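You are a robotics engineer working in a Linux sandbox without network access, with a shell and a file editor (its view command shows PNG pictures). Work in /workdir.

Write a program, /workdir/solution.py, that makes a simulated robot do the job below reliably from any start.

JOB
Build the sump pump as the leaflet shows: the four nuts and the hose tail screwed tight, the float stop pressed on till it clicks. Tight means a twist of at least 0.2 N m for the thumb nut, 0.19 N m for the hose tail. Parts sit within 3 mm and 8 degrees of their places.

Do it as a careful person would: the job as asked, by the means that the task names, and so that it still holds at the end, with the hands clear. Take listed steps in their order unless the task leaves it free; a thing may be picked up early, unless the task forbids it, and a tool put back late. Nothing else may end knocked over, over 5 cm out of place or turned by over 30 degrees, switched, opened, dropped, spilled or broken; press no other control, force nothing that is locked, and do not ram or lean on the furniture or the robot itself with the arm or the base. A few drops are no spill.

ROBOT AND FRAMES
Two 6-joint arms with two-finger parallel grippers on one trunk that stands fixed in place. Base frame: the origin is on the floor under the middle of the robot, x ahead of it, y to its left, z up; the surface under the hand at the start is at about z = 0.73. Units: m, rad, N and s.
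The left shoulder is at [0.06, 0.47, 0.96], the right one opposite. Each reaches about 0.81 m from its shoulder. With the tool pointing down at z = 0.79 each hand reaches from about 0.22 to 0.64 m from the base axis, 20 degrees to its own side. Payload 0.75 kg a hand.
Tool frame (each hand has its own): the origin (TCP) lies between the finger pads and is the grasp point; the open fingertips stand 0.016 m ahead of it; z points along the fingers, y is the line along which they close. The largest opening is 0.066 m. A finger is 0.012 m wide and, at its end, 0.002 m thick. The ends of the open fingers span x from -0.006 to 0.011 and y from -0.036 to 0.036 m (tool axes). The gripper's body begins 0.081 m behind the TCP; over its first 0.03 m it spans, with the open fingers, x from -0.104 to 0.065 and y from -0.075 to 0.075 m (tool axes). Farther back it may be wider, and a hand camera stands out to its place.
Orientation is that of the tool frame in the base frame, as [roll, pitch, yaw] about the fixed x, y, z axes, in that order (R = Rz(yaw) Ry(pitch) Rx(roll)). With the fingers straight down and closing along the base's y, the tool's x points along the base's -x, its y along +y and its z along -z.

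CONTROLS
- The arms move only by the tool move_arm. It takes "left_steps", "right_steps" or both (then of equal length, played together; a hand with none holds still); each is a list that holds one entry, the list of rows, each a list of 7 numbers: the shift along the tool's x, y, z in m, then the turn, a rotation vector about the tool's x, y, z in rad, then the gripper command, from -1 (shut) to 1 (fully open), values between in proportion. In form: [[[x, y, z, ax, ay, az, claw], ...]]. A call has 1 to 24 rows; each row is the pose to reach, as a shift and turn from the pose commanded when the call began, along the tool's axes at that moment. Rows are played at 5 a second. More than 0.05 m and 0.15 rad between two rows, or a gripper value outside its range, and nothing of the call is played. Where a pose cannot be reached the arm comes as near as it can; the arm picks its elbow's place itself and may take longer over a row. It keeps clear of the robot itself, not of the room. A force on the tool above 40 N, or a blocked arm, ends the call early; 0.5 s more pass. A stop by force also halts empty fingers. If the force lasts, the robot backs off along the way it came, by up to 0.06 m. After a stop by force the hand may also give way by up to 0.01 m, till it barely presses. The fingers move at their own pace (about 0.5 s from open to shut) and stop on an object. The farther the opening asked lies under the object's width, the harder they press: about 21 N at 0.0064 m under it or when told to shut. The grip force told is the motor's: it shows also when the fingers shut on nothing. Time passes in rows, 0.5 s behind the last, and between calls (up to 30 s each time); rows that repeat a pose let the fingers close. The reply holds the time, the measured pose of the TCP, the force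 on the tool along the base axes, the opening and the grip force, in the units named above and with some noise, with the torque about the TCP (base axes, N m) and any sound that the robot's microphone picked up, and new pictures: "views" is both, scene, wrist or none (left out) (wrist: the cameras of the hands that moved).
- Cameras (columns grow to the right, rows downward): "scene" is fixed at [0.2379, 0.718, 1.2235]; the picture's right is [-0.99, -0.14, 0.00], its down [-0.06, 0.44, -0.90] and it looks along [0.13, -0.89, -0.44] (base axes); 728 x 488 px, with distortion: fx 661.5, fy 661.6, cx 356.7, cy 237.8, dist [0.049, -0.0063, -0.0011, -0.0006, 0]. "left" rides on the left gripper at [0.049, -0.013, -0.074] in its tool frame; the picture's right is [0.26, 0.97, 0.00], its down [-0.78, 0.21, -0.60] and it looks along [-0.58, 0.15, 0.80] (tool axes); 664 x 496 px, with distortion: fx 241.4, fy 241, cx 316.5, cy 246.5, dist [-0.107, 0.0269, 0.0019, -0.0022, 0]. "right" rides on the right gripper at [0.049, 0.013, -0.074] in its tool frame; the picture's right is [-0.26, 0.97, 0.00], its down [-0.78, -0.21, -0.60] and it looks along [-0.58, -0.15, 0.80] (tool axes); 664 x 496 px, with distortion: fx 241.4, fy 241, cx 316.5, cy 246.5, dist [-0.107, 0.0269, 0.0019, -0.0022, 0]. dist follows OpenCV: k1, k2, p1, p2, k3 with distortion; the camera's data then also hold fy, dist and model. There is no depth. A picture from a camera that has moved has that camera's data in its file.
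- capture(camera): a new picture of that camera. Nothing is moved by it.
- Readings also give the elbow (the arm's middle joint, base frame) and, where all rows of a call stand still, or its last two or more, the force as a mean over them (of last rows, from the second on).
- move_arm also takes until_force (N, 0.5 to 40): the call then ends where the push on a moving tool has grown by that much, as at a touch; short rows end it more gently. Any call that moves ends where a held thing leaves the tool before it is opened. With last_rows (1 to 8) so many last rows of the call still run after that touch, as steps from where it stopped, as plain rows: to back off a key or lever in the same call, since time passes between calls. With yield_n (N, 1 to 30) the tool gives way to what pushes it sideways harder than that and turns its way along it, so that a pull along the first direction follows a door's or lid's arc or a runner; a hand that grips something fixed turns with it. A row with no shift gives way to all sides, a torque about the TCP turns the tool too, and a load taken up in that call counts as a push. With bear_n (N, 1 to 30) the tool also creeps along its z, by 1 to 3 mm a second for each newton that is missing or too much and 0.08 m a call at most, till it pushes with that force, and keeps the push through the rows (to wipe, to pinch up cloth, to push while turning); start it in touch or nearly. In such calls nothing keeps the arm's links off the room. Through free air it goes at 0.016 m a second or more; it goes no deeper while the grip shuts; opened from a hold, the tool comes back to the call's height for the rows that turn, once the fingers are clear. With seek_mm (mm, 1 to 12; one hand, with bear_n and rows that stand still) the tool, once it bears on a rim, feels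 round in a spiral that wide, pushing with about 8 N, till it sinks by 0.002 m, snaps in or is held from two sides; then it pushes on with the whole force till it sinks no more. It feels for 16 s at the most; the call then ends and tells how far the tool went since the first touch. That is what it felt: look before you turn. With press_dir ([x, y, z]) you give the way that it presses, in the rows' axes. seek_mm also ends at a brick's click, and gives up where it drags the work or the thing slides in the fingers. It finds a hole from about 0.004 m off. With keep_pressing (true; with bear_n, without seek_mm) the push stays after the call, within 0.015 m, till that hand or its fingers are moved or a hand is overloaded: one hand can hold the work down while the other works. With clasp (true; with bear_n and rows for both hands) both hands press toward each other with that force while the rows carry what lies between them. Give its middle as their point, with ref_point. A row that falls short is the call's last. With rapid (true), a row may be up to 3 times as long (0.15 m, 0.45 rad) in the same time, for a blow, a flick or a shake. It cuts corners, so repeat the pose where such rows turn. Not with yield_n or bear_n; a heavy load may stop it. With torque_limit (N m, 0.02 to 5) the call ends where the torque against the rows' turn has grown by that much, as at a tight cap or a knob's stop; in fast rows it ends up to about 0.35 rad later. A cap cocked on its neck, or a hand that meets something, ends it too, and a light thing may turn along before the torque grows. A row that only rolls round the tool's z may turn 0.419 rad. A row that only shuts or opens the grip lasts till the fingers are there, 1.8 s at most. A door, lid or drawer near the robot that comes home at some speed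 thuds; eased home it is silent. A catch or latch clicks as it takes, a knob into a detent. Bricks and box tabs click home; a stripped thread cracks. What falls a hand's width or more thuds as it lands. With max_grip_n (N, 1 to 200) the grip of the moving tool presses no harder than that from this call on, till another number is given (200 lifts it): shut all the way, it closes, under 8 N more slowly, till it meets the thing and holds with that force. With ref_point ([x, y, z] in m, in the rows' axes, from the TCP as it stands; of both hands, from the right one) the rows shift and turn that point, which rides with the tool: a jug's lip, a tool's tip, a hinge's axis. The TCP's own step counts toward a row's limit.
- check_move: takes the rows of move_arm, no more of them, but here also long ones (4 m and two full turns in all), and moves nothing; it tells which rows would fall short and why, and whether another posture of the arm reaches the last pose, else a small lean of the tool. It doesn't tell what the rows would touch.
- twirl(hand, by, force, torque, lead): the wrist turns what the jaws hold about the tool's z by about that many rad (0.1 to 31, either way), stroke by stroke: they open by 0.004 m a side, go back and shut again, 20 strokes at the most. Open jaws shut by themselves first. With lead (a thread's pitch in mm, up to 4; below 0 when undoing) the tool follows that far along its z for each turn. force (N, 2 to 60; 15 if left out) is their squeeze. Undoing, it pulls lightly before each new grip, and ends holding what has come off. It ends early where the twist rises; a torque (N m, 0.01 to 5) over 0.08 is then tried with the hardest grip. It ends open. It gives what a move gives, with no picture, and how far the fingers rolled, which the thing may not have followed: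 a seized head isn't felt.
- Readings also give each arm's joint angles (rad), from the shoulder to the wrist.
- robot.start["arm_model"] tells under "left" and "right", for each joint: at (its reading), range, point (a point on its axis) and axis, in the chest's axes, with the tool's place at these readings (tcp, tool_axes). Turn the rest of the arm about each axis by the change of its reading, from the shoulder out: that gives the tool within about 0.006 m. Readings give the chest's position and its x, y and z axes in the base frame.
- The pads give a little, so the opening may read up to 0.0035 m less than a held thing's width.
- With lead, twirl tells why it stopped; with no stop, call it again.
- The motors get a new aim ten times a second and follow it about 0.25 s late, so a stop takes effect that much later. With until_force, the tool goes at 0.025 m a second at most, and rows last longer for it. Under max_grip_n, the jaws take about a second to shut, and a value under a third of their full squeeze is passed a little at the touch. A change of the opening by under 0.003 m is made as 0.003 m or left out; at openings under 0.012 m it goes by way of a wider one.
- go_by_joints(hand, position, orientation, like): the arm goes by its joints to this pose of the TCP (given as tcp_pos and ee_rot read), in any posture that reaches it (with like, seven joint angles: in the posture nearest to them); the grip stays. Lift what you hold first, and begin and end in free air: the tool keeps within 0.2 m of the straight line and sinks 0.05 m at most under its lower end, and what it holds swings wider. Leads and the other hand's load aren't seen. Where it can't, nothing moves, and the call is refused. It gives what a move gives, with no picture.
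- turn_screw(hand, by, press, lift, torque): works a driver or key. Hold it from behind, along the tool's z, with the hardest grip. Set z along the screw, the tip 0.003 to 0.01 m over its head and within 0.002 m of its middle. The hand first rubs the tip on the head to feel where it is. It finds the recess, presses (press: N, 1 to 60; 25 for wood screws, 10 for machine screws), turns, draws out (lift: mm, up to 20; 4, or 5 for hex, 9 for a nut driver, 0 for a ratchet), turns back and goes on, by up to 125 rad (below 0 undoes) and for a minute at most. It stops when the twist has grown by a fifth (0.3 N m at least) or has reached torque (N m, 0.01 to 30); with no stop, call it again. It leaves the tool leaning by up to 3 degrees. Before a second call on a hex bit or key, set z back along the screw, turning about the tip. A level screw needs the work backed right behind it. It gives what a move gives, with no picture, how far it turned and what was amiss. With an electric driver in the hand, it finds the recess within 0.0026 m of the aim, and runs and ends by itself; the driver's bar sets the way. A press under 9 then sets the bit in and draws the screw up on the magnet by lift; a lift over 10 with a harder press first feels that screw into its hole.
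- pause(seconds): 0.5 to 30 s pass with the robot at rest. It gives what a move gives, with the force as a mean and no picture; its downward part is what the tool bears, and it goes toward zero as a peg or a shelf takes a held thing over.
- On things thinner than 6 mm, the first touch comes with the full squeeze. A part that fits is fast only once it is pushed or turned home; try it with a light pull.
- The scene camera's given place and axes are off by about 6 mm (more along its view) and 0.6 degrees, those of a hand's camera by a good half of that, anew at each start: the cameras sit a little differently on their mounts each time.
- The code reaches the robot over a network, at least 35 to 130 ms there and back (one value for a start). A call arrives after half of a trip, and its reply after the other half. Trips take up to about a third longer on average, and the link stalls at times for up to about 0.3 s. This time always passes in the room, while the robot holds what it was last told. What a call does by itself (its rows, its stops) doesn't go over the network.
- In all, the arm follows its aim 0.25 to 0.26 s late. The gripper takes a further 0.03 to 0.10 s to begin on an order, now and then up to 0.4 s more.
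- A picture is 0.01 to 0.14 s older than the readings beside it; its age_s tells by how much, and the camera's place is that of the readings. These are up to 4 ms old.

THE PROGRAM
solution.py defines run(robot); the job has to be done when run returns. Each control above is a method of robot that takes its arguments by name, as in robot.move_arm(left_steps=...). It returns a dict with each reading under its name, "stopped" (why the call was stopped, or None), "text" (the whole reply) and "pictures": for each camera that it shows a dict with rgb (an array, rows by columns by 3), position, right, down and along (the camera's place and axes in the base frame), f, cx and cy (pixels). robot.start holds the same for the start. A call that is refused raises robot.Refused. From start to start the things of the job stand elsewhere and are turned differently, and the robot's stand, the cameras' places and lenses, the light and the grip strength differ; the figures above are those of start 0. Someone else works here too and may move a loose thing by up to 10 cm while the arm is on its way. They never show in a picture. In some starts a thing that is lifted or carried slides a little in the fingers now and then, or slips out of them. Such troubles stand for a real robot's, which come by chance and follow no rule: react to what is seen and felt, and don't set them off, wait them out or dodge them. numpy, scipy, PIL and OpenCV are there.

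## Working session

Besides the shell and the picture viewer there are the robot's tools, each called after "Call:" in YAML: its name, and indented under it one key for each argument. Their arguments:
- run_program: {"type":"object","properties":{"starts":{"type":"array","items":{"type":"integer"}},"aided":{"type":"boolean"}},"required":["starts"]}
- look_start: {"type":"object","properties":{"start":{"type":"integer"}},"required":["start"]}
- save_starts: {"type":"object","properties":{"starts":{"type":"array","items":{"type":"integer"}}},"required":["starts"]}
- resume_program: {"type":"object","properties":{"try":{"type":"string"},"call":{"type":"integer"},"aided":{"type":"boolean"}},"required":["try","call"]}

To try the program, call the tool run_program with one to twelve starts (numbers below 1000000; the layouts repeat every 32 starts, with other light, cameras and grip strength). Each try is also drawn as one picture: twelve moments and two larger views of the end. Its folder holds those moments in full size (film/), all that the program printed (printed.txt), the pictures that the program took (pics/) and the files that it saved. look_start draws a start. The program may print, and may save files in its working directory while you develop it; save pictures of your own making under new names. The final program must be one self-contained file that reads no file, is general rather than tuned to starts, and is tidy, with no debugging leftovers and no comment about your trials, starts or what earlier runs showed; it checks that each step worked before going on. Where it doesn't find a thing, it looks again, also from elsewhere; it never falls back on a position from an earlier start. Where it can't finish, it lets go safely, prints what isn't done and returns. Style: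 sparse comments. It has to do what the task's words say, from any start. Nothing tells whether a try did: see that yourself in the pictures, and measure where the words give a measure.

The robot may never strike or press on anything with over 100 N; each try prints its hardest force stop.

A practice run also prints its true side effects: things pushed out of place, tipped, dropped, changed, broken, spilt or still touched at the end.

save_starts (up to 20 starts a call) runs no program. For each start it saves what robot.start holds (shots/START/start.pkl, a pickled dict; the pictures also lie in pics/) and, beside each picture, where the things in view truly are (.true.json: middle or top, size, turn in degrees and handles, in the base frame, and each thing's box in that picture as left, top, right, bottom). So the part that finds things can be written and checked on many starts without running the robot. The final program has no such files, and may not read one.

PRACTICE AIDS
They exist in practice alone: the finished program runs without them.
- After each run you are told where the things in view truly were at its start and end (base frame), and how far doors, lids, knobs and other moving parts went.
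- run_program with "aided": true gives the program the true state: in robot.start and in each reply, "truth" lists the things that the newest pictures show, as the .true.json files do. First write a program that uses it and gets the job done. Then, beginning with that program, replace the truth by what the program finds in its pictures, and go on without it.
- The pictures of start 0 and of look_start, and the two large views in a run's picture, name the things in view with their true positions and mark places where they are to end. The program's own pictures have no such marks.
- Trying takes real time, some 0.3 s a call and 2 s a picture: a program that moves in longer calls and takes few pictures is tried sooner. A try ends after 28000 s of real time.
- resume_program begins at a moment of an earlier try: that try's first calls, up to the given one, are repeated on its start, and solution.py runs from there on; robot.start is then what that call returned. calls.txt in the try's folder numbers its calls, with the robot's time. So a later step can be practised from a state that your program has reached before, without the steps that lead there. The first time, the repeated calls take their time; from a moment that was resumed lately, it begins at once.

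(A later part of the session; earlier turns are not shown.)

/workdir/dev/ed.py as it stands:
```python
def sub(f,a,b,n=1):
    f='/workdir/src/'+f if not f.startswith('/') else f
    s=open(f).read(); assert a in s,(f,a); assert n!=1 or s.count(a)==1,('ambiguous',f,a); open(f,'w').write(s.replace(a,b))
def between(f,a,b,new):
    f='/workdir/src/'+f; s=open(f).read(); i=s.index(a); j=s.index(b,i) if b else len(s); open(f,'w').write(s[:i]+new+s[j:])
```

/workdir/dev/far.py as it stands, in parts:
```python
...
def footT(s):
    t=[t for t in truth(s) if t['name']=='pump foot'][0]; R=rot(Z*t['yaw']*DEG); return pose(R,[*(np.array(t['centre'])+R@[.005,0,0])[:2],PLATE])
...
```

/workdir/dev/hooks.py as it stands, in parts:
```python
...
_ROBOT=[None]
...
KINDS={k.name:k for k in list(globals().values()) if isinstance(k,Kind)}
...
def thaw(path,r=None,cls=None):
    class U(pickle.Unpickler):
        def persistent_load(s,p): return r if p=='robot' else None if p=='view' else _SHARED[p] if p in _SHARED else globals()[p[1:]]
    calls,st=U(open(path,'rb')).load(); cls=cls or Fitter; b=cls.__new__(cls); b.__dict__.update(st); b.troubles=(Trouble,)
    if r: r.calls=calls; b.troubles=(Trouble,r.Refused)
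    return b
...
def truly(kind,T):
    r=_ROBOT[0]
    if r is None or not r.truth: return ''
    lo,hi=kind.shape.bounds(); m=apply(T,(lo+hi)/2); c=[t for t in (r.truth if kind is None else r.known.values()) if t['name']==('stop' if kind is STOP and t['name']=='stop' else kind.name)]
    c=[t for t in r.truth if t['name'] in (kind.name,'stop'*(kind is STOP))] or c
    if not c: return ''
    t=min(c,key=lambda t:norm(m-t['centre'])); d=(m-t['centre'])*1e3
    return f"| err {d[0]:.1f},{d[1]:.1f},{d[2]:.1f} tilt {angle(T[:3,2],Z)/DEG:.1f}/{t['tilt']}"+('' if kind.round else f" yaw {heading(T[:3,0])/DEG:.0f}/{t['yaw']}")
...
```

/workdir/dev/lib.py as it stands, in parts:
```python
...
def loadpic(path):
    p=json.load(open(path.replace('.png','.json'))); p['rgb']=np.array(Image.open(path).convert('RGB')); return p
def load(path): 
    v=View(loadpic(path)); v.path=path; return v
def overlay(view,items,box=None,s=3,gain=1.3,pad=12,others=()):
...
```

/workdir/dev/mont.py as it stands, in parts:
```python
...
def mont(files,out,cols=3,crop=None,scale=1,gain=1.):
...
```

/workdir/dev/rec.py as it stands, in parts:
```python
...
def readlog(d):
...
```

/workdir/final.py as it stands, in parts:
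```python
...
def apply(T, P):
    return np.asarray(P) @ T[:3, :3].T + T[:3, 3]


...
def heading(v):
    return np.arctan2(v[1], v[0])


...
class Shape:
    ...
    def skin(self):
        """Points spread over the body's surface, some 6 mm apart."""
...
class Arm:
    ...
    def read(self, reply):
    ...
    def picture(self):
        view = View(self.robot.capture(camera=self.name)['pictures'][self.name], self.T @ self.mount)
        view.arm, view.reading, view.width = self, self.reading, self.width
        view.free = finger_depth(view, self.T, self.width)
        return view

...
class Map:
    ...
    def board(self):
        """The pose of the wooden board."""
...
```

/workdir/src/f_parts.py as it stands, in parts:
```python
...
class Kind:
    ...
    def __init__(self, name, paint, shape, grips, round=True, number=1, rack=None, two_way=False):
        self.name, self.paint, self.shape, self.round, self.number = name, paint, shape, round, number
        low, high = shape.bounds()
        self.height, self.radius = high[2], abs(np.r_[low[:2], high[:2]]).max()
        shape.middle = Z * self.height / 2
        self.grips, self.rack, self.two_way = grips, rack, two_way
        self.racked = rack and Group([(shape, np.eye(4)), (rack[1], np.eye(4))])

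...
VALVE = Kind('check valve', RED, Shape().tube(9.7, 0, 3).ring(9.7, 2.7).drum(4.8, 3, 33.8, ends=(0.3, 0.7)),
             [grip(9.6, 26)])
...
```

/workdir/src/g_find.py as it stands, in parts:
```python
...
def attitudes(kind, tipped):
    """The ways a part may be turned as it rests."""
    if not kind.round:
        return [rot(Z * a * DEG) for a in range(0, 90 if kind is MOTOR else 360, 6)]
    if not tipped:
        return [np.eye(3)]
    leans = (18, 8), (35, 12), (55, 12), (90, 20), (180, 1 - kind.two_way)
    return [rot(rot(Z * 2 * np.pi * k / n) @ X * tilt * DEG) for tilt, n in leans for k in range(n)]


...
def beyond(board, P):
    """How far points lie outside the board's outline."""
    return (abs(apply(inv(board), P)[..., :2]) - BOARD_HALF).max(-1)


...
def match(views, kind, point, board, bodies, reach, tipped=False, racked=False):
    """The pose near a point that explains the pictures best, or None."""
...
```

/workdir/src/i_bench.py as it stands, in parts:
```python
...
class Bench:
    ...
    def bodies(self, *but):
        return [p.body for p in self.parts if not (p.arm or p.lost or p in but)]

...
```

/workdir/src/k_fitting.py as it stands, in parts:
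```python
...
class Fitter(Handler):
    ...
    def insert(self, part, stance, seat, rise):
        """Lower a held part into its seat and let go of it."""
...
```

```bash
cd /workdir && cat dev/plan1.py dev/rec.py dev/xarm.py dev/lib.py dev/plan2.py dev/fits.py; cat src/a_geom.py | head -101
```

```text
_n=__name__; __name__='x'; exec(open('/workdir/dev/data.py').read())
def offline_bench(s):
    path=f'/tmp/bench{s}.pkl'
    d,V=loadrun(s); E=[(p['n'],unpack(RUNS[s],p)) for p in d['early']]
    R=FakeRobot(pickle.load(open(f'/workdir/shots/{s}/start.pkl','rb'))); R.Refused=KeyError; b=Fitter(R)
    for a in b.arms: a.wood=wood_colour([v for m,v in E if m==a.name],d['foot']); a.robot=None
    for v in V: v.arm=b.arms[v.name=='left']
    b.foot=Part(FOOT,d['foot']); b.foot.place=np.eye(4); b.parts=[b.foot]; b.join(b.foot)
    class R2: truth=d['things']; known={}; calls=0
    global truly
    t0=truly
    def truly(k,T):
        _ROBOT[0]=R2; r=t0(k,T); _ROBOT[0]=None; return r
    b.identify(V); truly=t0
    with open(path,'wb') as f: _P(f).dump((0,{k:v for k,v in b.__dict__.items() if k!='troubles'}))
    return b
if _n=='__main__':
  for s in map(int,sys.argv[1:]):
    t=time.time(); print('== start',s); offline_bench(s); print('time',time.time()-t)
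import pickle
class Rec:
    """logs all calls; pictures are referenced by their number per camera"""
    def __init__(s,robot):
        s.robot=robot; s.Refused=robot.Refused; s.start=robot.start; s.n={}; s.f=open('log.pkl','wb'); s.calls=0; s.tag=None; s.truth=None; s.known={}; s.put('start',{},robot.start)
    def put(s,name,kw,r):
        d={k:v for k,v in r.items() if k!='pictures'}; d['pics']={}
        for c,p in (r.get('pictures') or {}).items():
            d['pics'][c]=s.n.get(c,0); p['number']=s.n.get(c,0); s.truth=r.get('truth'); s.n[c]=s.n.get(c,0)+1
        for t in r.get('truth') or []: s.known[t['name'],tuple(t['centre'])]=t
        pickle.dump((name,kw,d,s.tag),s.f); s.f.flush()
    def __getattr__(s,name):
        def f(**kw):
            r=getattr(s.robot,name)(**kw); s.calls+=1; s.put(name,kw,r); return r
        return f
def readlog(d):
    import glob
    L=[]; f=open(d+'/log.pkl','rb'); files={c:sorted(glob.glob(d+f'/pics/*_{c}.png'),key=lambda a:int(a.split('/')[-1].split('_')[0])) for c in('left','right','scene')}
    while True:
        try: L.append(pickle.load(f))
        except EOFError: break
        L[-1][2]['files']={c:files[c][k] for c,k in L[-1][2]['pics'].items() if k<len(files[c])}
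    return L
exec(open('/workdir/dev/lib.py').read())
from rec import *
SH={'left':np.array([.06,.47,.96]),'right':np.array([.06,-.47,.96])}
def readT(r,n): return pose(Rotation.from_euler('xyz',r[n+'_ee_rot']).as_matrix(),r[n+'_tcp_pos'])
def readq(r,n):
    q=np.array(r[n+'_joint angles'])[[0,1,3,4,5,6]]
    return q*([-1,1,1,-1,1,-1] if n=='left' else 1)
exec(open('/workdir/dev/hooks.py').read())
class FakeRobot:
    def __init__(s,start): s.start=start
def startviews(s):
    d=pickle.load(open(f'/workdir/shots/{s}/start.pkl','rb')); out=[]
    for n in SH:
        R=FakeRobot(d); R.capture=lambda camera:d; a=Arm(R,n); v=a.picture(); a.find_fingers(v); out.append(a.picture())
    return out
def packview(v):
    return dict(n=v.arm.name,number=v.number,T=v.T,reading=v.reading,width=v.width,mount=v.arm.mount,offsets=v.arm.offsets.copy())
def unpack(run,p):
    files=sorted(glob.glob(run+f"/pics/*_{p['n']}.png"),key=lambda a:int(a.split('/')[-1].split('_')[0]))
    path=files[p['number']]; v=View(loadpic(path),p['T']); v.path=path; v.width=p['width']; v.tool=p['T']@inv(p['mount'])
    v.free=finger_depth(v,v.tool,v.width); return v
def mosaic(views,z=.745,pitch=.001):
    xs=np.arange(.75,.18,-pitch); ys=np.arange(.48,-.72,-pitch); P=np.stack([*np.meshgrid(xs,ys,indexing='ij'),np.full((len(xs),len(ys)),z)],-1)
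    out=np.zeros(P.shape[:2]+(3,),np.uint8); best=np.full(P.shape[:2],9.); cnt=np.zeros(P.shape[:2])
    for v in views:
        uv=v.project(P).astype(np.float32); d=np.linalg.norm(P-v.T[:3,3],axis=-1); ok=v.shows(uv,10)&(apply(inv(v.T),P)[...,2]>0.03); c=d*d/(v.T[2,3]-z); m=ok&(c<best); best[m]=c[m]; out[m]=cv2.remap(v.rgb,uv,None,1)[m]; cnt+=ok&(c<.45)
    return out,best,cnt
import glob,json,pickle,sys,os,time
from PIL import Image,ImageDraw
for _f in sorted(glob.glob('/workdir/src/*.py')): exec(compile(open(_f).read(),_f,'exec'))
sys.path.insert(0,'/workdir/dev')
from mont import mont,zoom
np.set_printoptions(precision=2,suppress=True,linewidth=200)
def loadpic(path):
    p=json.load(open(path.replace('.png','.json'))); p['rgb']=np.array(Image.open(path).convert('RGB')); return p
def load(path): 
    v=View(loadpic(path)); v.path=path; return v
def overlay(view,items,box=None,s=3,gain=1.3,pad=12,others=()):
    E=[Edges(view,sh,T,4,others) for sh,T in items]
    if box is None:
        uv=np.concatenate([e.uv for e in E]+[view.project(items[0][1][:3,3])[None]]); box=(*np.maximum(uv.min(0)-pad,0).astype(int),*np.minimum(uv.max(0)+pad,view.size).astype(int))
    box=tuple(int(b) for b in box)
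    if s is None or s>20: s=max(1,int((s or 400)/max(box[2]-box[0],box[3]-box[1])))
    im=zoom(view.rgb,box,s,None,gain,step=1000); d=ImageDraw.Draw(im)
    for e in E:
        for (u,v),q,w in zip((e.uv+.5-box[:2])*s,e.support(),e.weight):
            if w>0.05: d.rectangle([u-.5,v-.5,u+.5,v+.5],fill=(0,255,0) if q>.4 else (255,0,255))
    return np.array(im)
def refine(make,g,obs,free,sigma,iters=8,spreads=None,gs=2.,verbose=True,tie=None):
    """obs: list of [view,T]; g dict of geometry"""
    g0=dict(g); g=dict(g)
    for it in range(iters):
        s=(spreads or [2,1.5,1.2,1,1,.8,.8,.8,.8,.8,.8,.8])[it]
        sh=make(**g); var=[make(**{**g,k:g[k]+1e-4}) for k in free]
        n=len(free)+6*len(obs); H=np.zeros((n,n)); b=np.zeros(n); sc=[]
        for i,(v,T) in enumerate(obs):
            e=Edges(v,sh,T,int(2.5*s+2)); C=inv(v.T)@T; eye=inv(C)[:3,3]; sp=3.0*norm(eye-sh.middle)/v.f[0]
            J=np.zeros((len(e.P),n))
            for j,u in enumerate(var):
                P=u.outline(eye,sp)[0]
                if len(P)==len(sh.outline(eye,sp)[0]): J[:,j]=((P[e.index]-e.P)*e.J[:,:3]).sum(1)/1e-4
            o=len(free)+6*i; J[:,o:o+6]=e.J
            d,sure=e.match(np.zeros(len(e.P)),s); w=e.weight*sure
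            H+=J.T@(J*w[:,None]); b+=J.T@(w*d); H[o:o+6,o:o+6]+=np.diag(np.asarray(sigma)**-2.); sc.append(e.weight@e.support()/e.weight.sum())
        if tie is not None:
            m=len(obs); G=np.concatenate([gap(obs[0][1],T) for v,T in obs]); W=np.kron(np.eye(m)-1/m,np.diag(np.asarray(tie)**-2.)); o=len(free); H[o:,o:]+=W; b[o:]-=W@G
        for j,k in enumerate(free): H[j,j]+=gs**-2; b[j]-=(g[k]-g0[k])*gs**-2
        x=np.linalg.solve(H,b)
        for j,k in enumerate(free): g[k]+=x[j]
        for i,o in enumerate(obs): o[1]=o[1]@step(x[len(free)+6*i:][:6])
    if verbose:
        sd=np.sqrt(np.diag(np.linalg.inv(H))); print(', '.join(f'{k}={g[k]:.2f}({sd[j]:.2f})' for j,k in enumerate(free))); print('scores',np.array(sc))
    return g
def dark_fingers(v):
    m=np.ones(v.rgb.shape[:2],np.uint8)
    poly=[[(0,345),(241,217),(255,236),(225,430),(200,496),(0,496)],[(386,180),(664,204),(664,496),(500,496),(495,420),(387,208)],[(0,470),(664,455),(664,496),(0,496)]]
    if 'left' in v.path: poly=[[(0,215),(241,187),(240,218),(135,450),(130,496),(0,496)],[(391,240),(401,226),(664,352),(664,496),(440,496),(420,430)],[(0,455),(664,470),(664,496),(0,496)]]
    for p in poly: cv2.fillPoly(m,[np.array(p)],0)
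    v.free=cv2.erode(m,np.ones((7,7),np.uint8)); return v
exec(open('/workdir/dev/xarm.py').read())
def sim(s):
    b=thaw(f'/tmp/bench{s}.pkl'); print('== start',s,'foot',b.foot.T[:3,3]*1e3,round(heading(b.foot.T[:3,0])/DEG)); n=0
    for p in b.parts: p.unsure=False
    b.perch=Seat(WASHER,(*ROD,82),10,floor=0)
    def take(part,st):
        part.T=st.T; part.arm=st.arm; part.held=inv(st.tool)@st.T; st.arm.load=part; st.arm.width=st.width; part.shape=part.kind.shape; b.n+=1
    def set_down(part,st):
        part.T=st.T; part.arm.load=None; part.arm=part.held=None; part.relays+=1
    b.take,b.set_down,b.n=take,set_down,0
    b.inspect=lambda p: setattr(p,'unsure',False) or True
    def insert(part,st,seat,rise):
        site=b.site(seat); goal=site@pose((inv(site)@st.T)[:3,:3]); part.arm.load=None; part.arm=part.held=None; part.T=goal; part.place=inv(b.foot.T)@goal; seat.part=part
    b.insert=insert
    def tighten(seat):
        arm,lean,lo,hi=b.wrench(seat); log('WRENCH',seat.kind.name,arm.name,norm(lean)/DEG,lo/DEG,hi/DEG,(hi-lo)/DEG)
        home=b.site(seat)@shift(-Z*seat.thread); seat.part.T,seat.part.place=home,inv(b.foot.T)@home
    b.tighten=b.press=tighten
    b.seize=lambda p,st: take(p,st); b.origin=b.foot.T; b.find_pump=lambda a:0
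    for a in b.arms: a.settle=lambda T,**k: setattr(b.foot,'T',T@b.foot.held)
    def release(arm,o): arm.load=b.foot.arm=b.foot.held=None
    b.release=release; t=time.time(); b.draw_near(); print('draw time',time.time()-t)
    for seat in b.seats:
        t=time.time()
        try: b.mount(seat)
        except Trouble as e:
            print('TROUBLE',e); 
            if seat.part is None:
                p=next(p for p in b.parts if p.kind is seat.kind and p.place is None); p.T=b.site(seat); p.place=inv(b.foot.T)@p.T
                if p.arm: p.arm.load=None; p.arm=None
        if time.time()-t>1.5: print('   time',round(time.time()-t,1))
    print('takes',b.n)
for s in map(int,sys.argv[1:]):
    t=time.time(); sim(s); print('total time',time.time()-t)
import sys,glob
sys.path.insert(0,'/workdir/dev')
from PIL import Image,ImageDraw
run=glob.glob(f'/workdir/runs/{sys.argv[1]}*')[0]; a,b=int(sys.argv[2]),int(sys.argv[3]); S=int(sys.argv[4]) if len(sys.argv)>4 else 220; pat=sys.argv[5] if len(sys.argv)>5 else ''
F=[f for f in sorted(glob.glob(run+'/fits/*')) if a<=int(f.split('/')[-1][:4])<=b and pat in f.split('/')[-1]][:30]; cols=min(len(F),1320//S)
m=Image.new('RGB',(S*cols,S*((len(F)+cols-1)//cols)))
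for k,f in enumerate(F):
    i=Image.open(f); s=S/max(i.size); i=i.resize((int(i.width*s),int(i.height*s)),Image.LANCZOS); ImageDraw.Draw(i).text((2,2),f.split('/')[-1][:-4],fill=(0,255,255)); m.paste(i,(k%cols*S,k//cols*S))
m.save('/tmp/m.png')
import collections
import copy
import functools
import itertools

import cv2
import numpy as np
from scipy import ndimage
from scipy.optimize import least_squares
from scipy.spatial.transform import Rotation

MM = 0.001
DEG = np.pi / 180
X, Y, Z = np.eye(3)


class Trouble(Exception):
    """A step did not work as planned."""


# ---------------------------------------------------------------- geometry

def unit(v):
    v = np.asarray(v, float)
    return v / np.maximum(np.linalg.norm(v, axis=-1, keepdims=True), 1e-12)


def norm(v):
    return float(np.linalg.norm(v))


def rot(v):
    return cv2.Rodrigues(np.asarray(v, float).reshape(3))[0]


def rotvec(R):
    return Rotation.from_matrix(R).as_rotvec()


def pose(R=np.eye(3), p=(0, 0, 0)):
    T = np.eye(4)
    T[:3, :3], T[:3, 3] = R, p
    return T


def inv(T):
    return pose(T[:3, :3].T, -T[:3, :3].T @ T[:3, 3])


def apply(T, P):
    return np.asarray(P) @ T[:3, :3].T + T[:3, 3]


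def shift(v):
    return pose(p=v)


def turn(v, about=(0, 0, 0)):
    R = rot(v)
    return pose(R, about - R @ about)


def lifted(T, height):
    return shift(Z * height) @ T


def step(x):
    return pose(rot(x[3:]), x[:3])


def gap(A, B):
    """The step, in A's axes, that leads from pose A to pose B."""
    D = inv(A) @ B
    return np.r_[D[:3, 3], rotvec(D[:3, :3])]


def swing(a, b):
    """The shortest rotation vector that takes direction a to direction b."""
    c = np.cross(a, b)
    if norm(c) < 1e-9 and np.dot(a, b) < 0:
        return np.pi * unit(np.cross(a, [0.6, 0.48, 0.64]))
    return unit(c) * np.arctan2(norm(c), np.dot(a, b))


def angle(a, b):
    return norm(swing(a, b))


def heading(v):
    return np.arctan2(v[1], v[0])


def level(T, z):
    return pose(rot(Z * heading(T[:3, 0])), [*T[:2, 3], z])


def doubt(sigma, T=np.eye(4)):
    """The covariance of a pose T whose six freedoms stray by sigma in the frame that it is given in."""
    R = T[:3, :3].T
    A = np.block([[R, R @ np.cross(T[:3, 3], np.eye(3))], [0 * R, R]]) * sigma
    return A @ A.T
```

```bash
cd /workdir && cat > dev/replay.py <<'EOF'
exec(open('/workdir/dev/xarm.py').read())
def replay(run,ck='survey'):
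    d=glob.glob(f'/workdir/runs/{run}')[0]; L=readlog(d); b=thaw(d+f'/ck_{ck}.pkl'); views={}
    def view(call):
        name,kw,r,_=L[call]; arm=b.arms[kw['camera']=='left']
        rr=next(l[2] for l in L[call::-1] if arm.name+'_joint angles' in l[2]); arm.read(rr)
        class R: 
            def capture(s,camera): return dict(pictures={camera:loadpic(r['files'][camera])})
        arm.robot=R(); v=arm.picture(); v.truth=r.get('truth'); return v
    return b,L,view
def caps(L,a,b): return [k for k in range(a,min(b+1,len(L))) if L[k][0]=='capture']
def tru(v,kind,T):
    class R2: truth=v.truth; known={}; calls=0
    _ROBOT[0]=R2; r=truly(kind,T); _ROBOT[0]=None; return r
EOF
python3 - <<'EOF'
import sys; sys.path.insert(0,'/workdir/dev')
from ed import *
sub('g_find.py',"""    leans = (18, 8), (35, 12), (55, 12), (90, 20), (180, 1 - kind.two_way)
""","""    leans = (18, 8), (35, 12), (55, 12), (kind.lying / DEG, 24), (180, 1 - kind.two_way)
""")
sub('f_parts.py',"""        self.grips, self.rack, self.two_way = grips, rack, two_way
""","""        self.lying = max(np.arange(90, 115) * DEG, key=lambda a: ((shape.skin() - shape.middle) @ rot(Y * a)[2]).min())
        self.grips, self.rack, self.two_way = grips, rack, two_way
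""")
EOF
export OMP_NUM_THREADS=1 OPENBLAS_NUM_THREADS=1; cat > /tmp/t.py <<'EOF'
exec(open('/workdir/dev/replay.py').read())
print({k:round(v.lying/DEG) for k,v in KINDS.items()})
b,L,view=replay('040_start8')
part=next(p for p in b.parts if p.kind is VALVE); ims=[]
for a,c,pt in ((102,105,(242,122,742)),(130,133,(436,378,750)),(157,160,(514,436,741)),(175,179,(521,438,742))):
    V=[view(k) for k in caps(L,a,c)]
    m=match(V,VALVE,np.array(pt)*MM,b.board,b.bodies(part),0.019,True)
    print(len(V),m.score,m.gain,m.middle/MM,tru(V[0],VALVE,m.T), beyond(b.board,m.middle))
    ims+=[overlay(v,[(VALVE.shape,m.T)],s=300,pad=25) for v in V]
Image.fromarray(np.array(mont(ims,4)) if not isinstance(mont(ims,4),np.ndarray) else mont(ims,4)).save('/tmp/m.png')
EOF
sed -n 1,20p dev/mont.py; python3 /tmp/t.py
```

```text
import sys
from PIL import Image, ImageDraw
def mont(files,out,cols=3,crop=None,scale=1,gain=1.):
    ims=[Image.open(f).convert('RGB') if isinstance(f,str) else Image.fromarray(f) for f in files]
    if crop: ims=[i.crop(crop) for i in ims]
    if scale!=1: ims=[i.resize((int(i.width*scale),int(i.height*scale)),Image.LANCZOS) for i in ims]
    if gain!=1: ims=[i.point(lambda v:255*(v/255)**(1/gain)) for i in ims]
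    w=max(i.width for i in ims);h=max(i.height for i in ims)
    m=Image.new('RGB',(w*cols,h*((len(ims)+cols-1)//cols)))
    for k,i in enumerate(ims):
        if isinstance(files[k],str): ImageDraw.Draw(i).text((3,3),files[k].split('/')[-1],fill=(0,255,255))
        m.paste(i,((k%cols)*w,(k//cols)*h))
    m.save(out)
def zoom(f,box,s,out,gain=1.3,step=10):
    i=(Image.open(f).convert('RGB') if isinstance(f,str) else Image.fromarray(f)).crop(box); i=i.resize((i.width*s,i.height*s),Image.BICUBIC).point(lambda v:255*(v/255)**(1/gain))
    d=ImageDraw.Draw(i)
    for x in range(-(-box[0]//step)*step,box[2],step):
        X=(x+.5-box[0])*s; d.line([X,0,X,5],fill=(0,255,255)); 
        if x%(2*step)==0: d.text((X+2,4),str(x),fill=(0,255,255))
    for y in range(-(-box[1]//step)*step,box[3],step):
{'pump foot': 114, 'ceramic shaft': 90, 'inlet screen': 90, 'thrust bush': 90, 'pump casing': 114, 'impeller': 106, 'casing seal': 114, 'pump motor': 113, 'stud washer': 114, 'thumb nut': 90, 'check valve': 99, 'hose tail': 106, 'switch float': 90, 'float stop': 90}
2 0.7173125826995228 31.546619066342114 [241.41 122.4  735.95] | err -4.6,0.4,-1.1 tilt 104.1/99 0.027711623025369836
2 0.7708173894103587 33.90146768365898 [441.09 382.24 748.26] | err -7.9,0.2,-0.7 tilt 103.7/99 -0.03986803859275412
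2 0.738053266335658 31.019552362105827 [514.34 436.11 736.06] | err -8.7,1.1,-0.9 tilt 103.8/99 0.013353959409957872
2 0.6550962901586554 32.202753484246784 [521.02 437.71 749.53] | err -6.0,-0.3,12.5 tilt 97.4/99 0.01490466982200056Traceback (most recent call last):
    format = EXTENSION[ext]
             ~~~~~~~~~^^^^^
KeyError: ''

The above exception was the direct cause of the following exception:

Traceback (most recent call last):
  File "/tmp/t.py", line 10, in <module>
    Image.fromarray(np.array(mont(ims,4)) if not isinstance(mont(ims,4),np.ndarray) else mont(ims,4)).save('/tmp/m.png')
                                                            ~~~~^^^^^^^
  File "/workdir/dev/mont.py", line 13, in mont
    m.save(out)
    ~~~~~~^^^^^
ValueError: unknown file extension: 
```

```bash
cd /workdir && python3 dev/fits.py 040_start27 130 185 330 tail && cp /tmp/m.png /tmp/m1.png
```

```text
(no output)
```

View /tmp/m1.png

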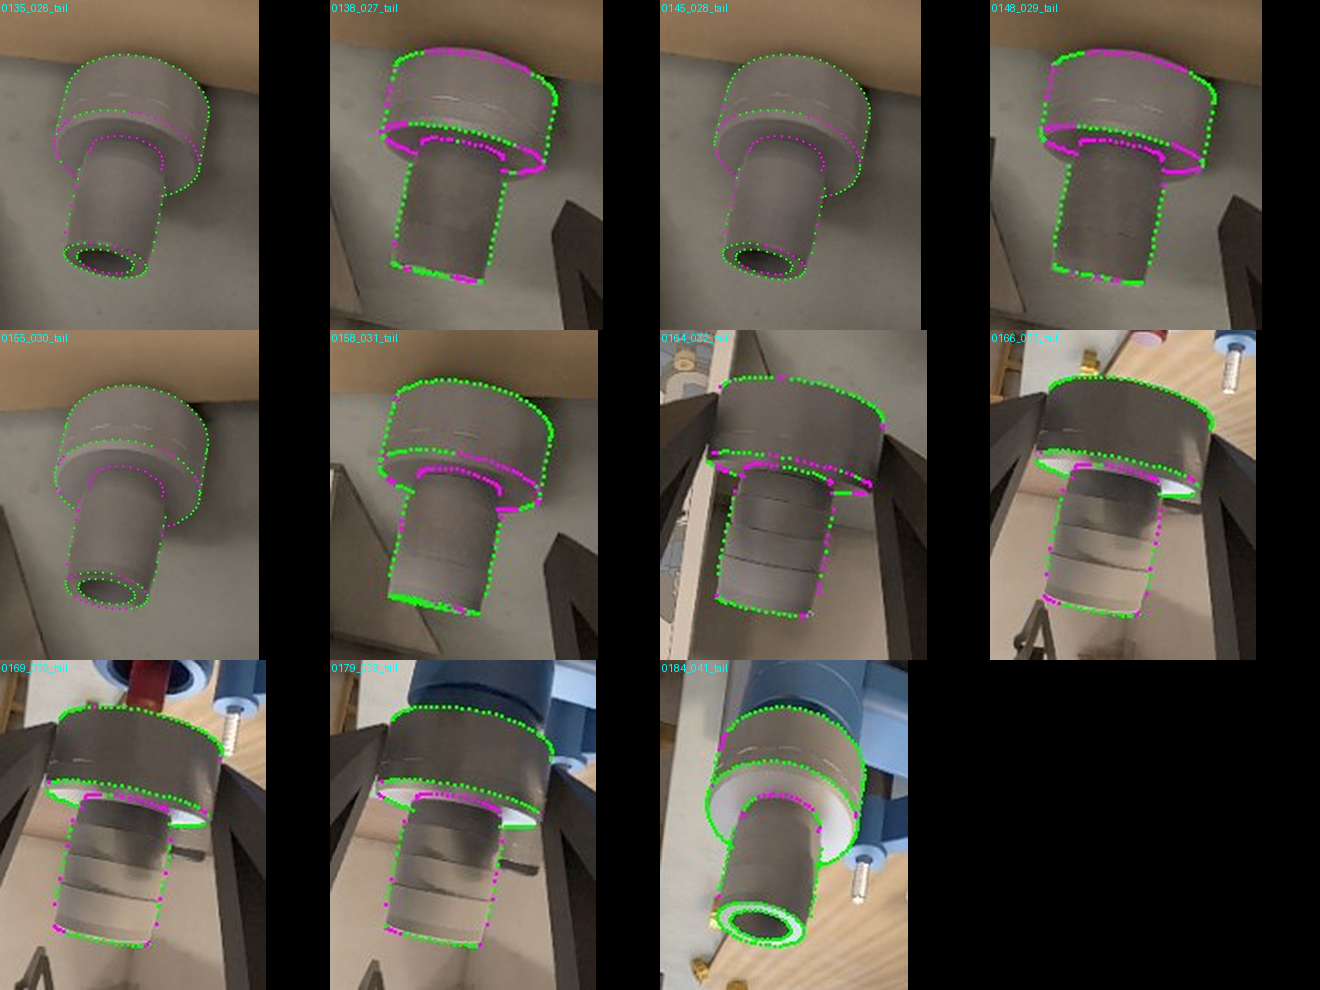

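```bash
cd /workdir && cat tools_truth.py | head -30; cat dev/far.py | head -30; python3 - <<'EOF'
import json,glob
for f in glob.glob('/workdir/shots/27/pics/*.true.json')[:3]:
    d=json.load(open(f)); d=d if isinstance(d,list) else d.get('things',d)
    print(f,[ (t['name']) for t in d])
print([t for t in d if t['name'] in('pump foot',)])
EOF
```

```text
import json,glob,sys
def truth(s):
    d={}
    for c in ('scene','right','left'):
        for t in json.load(open(f'shots/{s}/pics/000_{c}.true.json'))['things']:
            d[(t['name'],tuple(t['centre']))]=t
    return list(d.values())
if __name__=='__main__':
  for s in sys.argv[1:]:
    print('--',s)
    for t in truth(s): print('  ',t['name'],t['centre'],t['size'],t['yaw'],t['tilt'],{k:v for k,v in t.items() if k not in('name','centre','size','yaw','tilt','box')})
exec(open('/workdir/dev/xarm.py').read())
sys.path.insert(0,'/workdir'); from tools_truth import truth
def footT(s):
    t=[t for t in truth(s) if t['name']=='pump foot'][0]; R=rot(Z*t['yaw']*DEG); return pose(R,[*(np.array(t['centre'])+R@[.005,0,0])[:2],PLATE])
if __name__=='__main__':
  for s in range(32):
    F=footT(s); out=[]
    things=[(FOOT.shape,F),(CASING.shape,F@shift(Z*.0172)),(MOTOR.shape,F@shift(Z*.042))]
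    balls=hand_balls(32); rolls=np.arange(-2.8,2.81,0.08)
    for at in STUDS:
        p=apply(F,(*np.multiply(at,MM),0.05+0.006+0.004)); best=None
        for n,sh in SH.items():
            inward=unit((sh-p)*(1,1,0)); away=unit((p-F[:3,3])*(1,1,0)); opts=[]
            for lean,outw in itertools.product((0,6,12,18,24,30,36),(0,5,10,15)):
                v=unit(Z+np.tan(lean*DEG)*inward+np.tan(outw*DEG)*away); tot=angle(v,Z)/DEG
                R=rot(swing(Z,v))@rot(Z*heading(-inward))@DOWN; tool=pose(R,p)@shift(Z*(0.004-TIP[2]))
                c=max(strain(sh,T,.7) for T in (tool,lifted(tool,.02)))
                if c<np.inf: opts.append((tot,c,lean,outw,tool))
            for tot,c,lean,outw,tool in sorted(opts,key=lambda o:o[0])[:9]:
                free=[abs((T:=tool@pose(rot(Z*r)))[2,1])<.22 and all(clearance(moved(lifted(T,h),balls),things,.003)>=.003 for h in (0,.02)) for r in rolls]
                runs,k=ndimage.label(free); span=max([np.ptp(rolls[runs==j+1]) for j in range(k)],default=0)
                if span>.3:
                    cost=c+6*tot*DEG+.8/min(span,3.6)
                    if best is None or cost<best[0]: best=(cost,n[0],tot,lean,outw,span/DEG,c,norm((p-sh)[:2]))
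        out.append('   NONE   ' if best is None else '%s %2.0f(%2d,%2d) %3.0f c%.1f d%.3f'%best[1:])
    print(s,(F[:2,3]*1e3).round(),round(heading(F[:3,0])/DEG),' | '.join(out),flush=True)
/workdir/shots/27/pics/000_scene.true.json ['pump foot', 'inlet screen', 'ceramic shaft', 'thrust bush', 'pump casing', 'impeller', 'casing seal', 'pump motor', 'stud washer', 'stud washer', 'stud washer', 'stud washer', 'check valve', 'switch float', 'thumb nut', 'thumb nut']
/workdir/shots/27/pics/000_right.true.json ['pump foot', 'inlet screen', 'ceramic shaft', 'thrust bush', 'pump casing', 'impeller', 'casing seal', 'pump motor', 'stud washer', 'stud washer', 'stud washer', 'stud washer', 'check valve', 'switch float', 'thumb nut', 'thumb nut']
/workdir/shots/27/pics/000_left.true.json ['pump foot', 'inlet screen', 'ceramic shaft', 'thrust bush', 'pump casing', 'impeller', 'casing seal', 'pump motor', 'stud washer', 'stud washer', 'stud washer', 'stud washer', 'check valve', 'switch float', 'thumb nut', 'thumb nut']
[{'name': 'pump foot', 'centre': [0.386, 0.036, 0.793], 'size': [0.24, 0.136, 0.105], 'yaw': -175.0, 'tilt': 1, 'foot_top_z': [0.738, 0.848], 'box': [98, 11, 230, 204]}]
```

```bash
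cd /workdir && export OMP_NUM_THREADS=1 && cat > /tmp/t.py <<'EOF'
_n=__name__; __name__='x'; exec(open('/workdir/dev/far.py').read())
for s in range(32):
    F=footT(s); r=apply(F,(-.098,0,0)); o=apply(F,(.088,0,0)); 
    bd=''
    for g in glob.glob(f'/workdir/runs/040_start{s}/ck_survey.pkl'):
        b=thaw(g); bd=f"board {b.board[:2,3]} {heading(b.board[:3,0])/DEG:.1f} rod {beyond(b.board,r):.3f} out {beyond(b.board,o):.3f}"
    print(s,'foot',(F[:2,3]*1e3).round(),round(heading(F[:3,0])/DEG),'rod',(r[:2]*1e3).round(),'outlet',(o[:2]*1e3).round(),bd)
EOF
python3 /tmp/t.py
```

```text
0 foot [ 427. -162.] -89 rod [425. -64.] outlet [ 429. -250.] 
1 foot [402. -37.] -90 rod [402.  61.] outlet [ 402. -125.] 
2 foot [455. -82.] -90 rod [455.  16.] outlet [ 455. -170.] 
3 foot [ 404. -199.] -1 rod [ 306. -197.] outlet [ 492. -201.] 
4 foot [453.  20.] -90 rod [453. 118.] outlet [453. -68.] board [0.48 0.02] -0.2 rod -0.135 out -0.135
5 foot [ 453. -180.] -90 rod [453. -82.] outlet [ 453. -268.] board [ 0.48 -0.18] -0.2 rod -0.133 out -0.133
6 foot [450. -52.] -91 rod [452.  46.] outlet [ 448. -140.] 
7 foot [ 403. -130.] -90 rod [403. -32.] outlet [ 403. -218.] 
8 foot [356.  -8.] -175 rod [454.   0.] outlet [268. -16.] board [0.43 0.02] 0.5 rod -0.137 out 0.002
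9 foot [ 453. -130.] -90 rod [453. -32.] outlet [ 453. -218.] 
10 foot [454. -67.] -86 rod [448.  31.] outlet [ 460. -155.] 
11 foot [359. -21.] 70 rod [ 325. -113.] outlet [389.  61.] board [ 0.48 -0.04] -0.2 rod -0.009 out -0.072
12 foot [494.   1.] -91 rod [496.  99.] outlet [492. -87.] board [0.52 0.  ] -1.6 rod -0.133 out -0.135
13 foot [ 507. -155.] 82 rod [ 493. -252.] outlet [519. -68.] board [ 0.54 -0.18] 0.5 rod -0.114 out -0.142
14 foot [ 481. -104.] -87 rod [476.  -6.] outlet [ 486. -192.] board [ 0.5 -0.1] 3.3 rod -0.138 out -0.137
15 foot [453. -80.] -90 rod [453.  18.] outlet [ 453. -168.] 
16 foot [407.   2.] 64 rod [364. -86.] outlet [446.  82.] 
17 foot [ 413. -108.] 80 rod [ 396. -205.] outlet [428. -21.] 
18 foot [403. -80.] -90 rod [403.  18.] outlet [ 403. -168.] board [ 0.43 -0.08] -0.2 rod -0.133 out -0.133
19 foot [ 391. -102.] 97 rod [ 403. -199.] outlet [381. -15.] 
20 foot [438.   7.] 154 rod [526. -36.] outlet [358.  46.] 
21 foot [449. -93.] -91 rod [451.   5.] outlet [ 447. -181.] 
22 foot [404. -74.] -90 rod [404.  24.] outlet [ 404. -162.] 
23 foot [ 465. -101.] 10 rod [ 368. -118.] outlet [552. -86.] board [ 0.53 -0.03] -0.2 rod -0.001 out -0.136
24 foot [491.  30.] -91 rod [493. 128.] outlet [489. -58.] board [0.52 0.03] -0.9 rod -0.135 out -0.135
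25 foot [ 453. -130.] -90 rod [453. -32.] outlet [ 453. -218.] 
26 foot [434.   8.] -93 rod [439. 106.] outlet [429. -80.] 
27 foot [381.  36.] -175 rod [479.  44.] outlet [293.  28.] board [ 0.48 -0.02] -0.2 rod -0.158 out 0.027
28 foot [ 381. -141.] 123 rod [ 435. -223.] outlet [333. -67.] 
29 foot [403. -95.] -90 rod [403.   3.] outlet [ 403. -183.] 
30 foot [ 399. -122.] -91 rod [401. -24.] outlet [ 397. -210.] 
31 foot [493. -92.] -89 rod [491.   6.] outlet [ 495. -180.] board [ 0.53 -0.1 ] 0.5 rod -0.126 out -0.128
```

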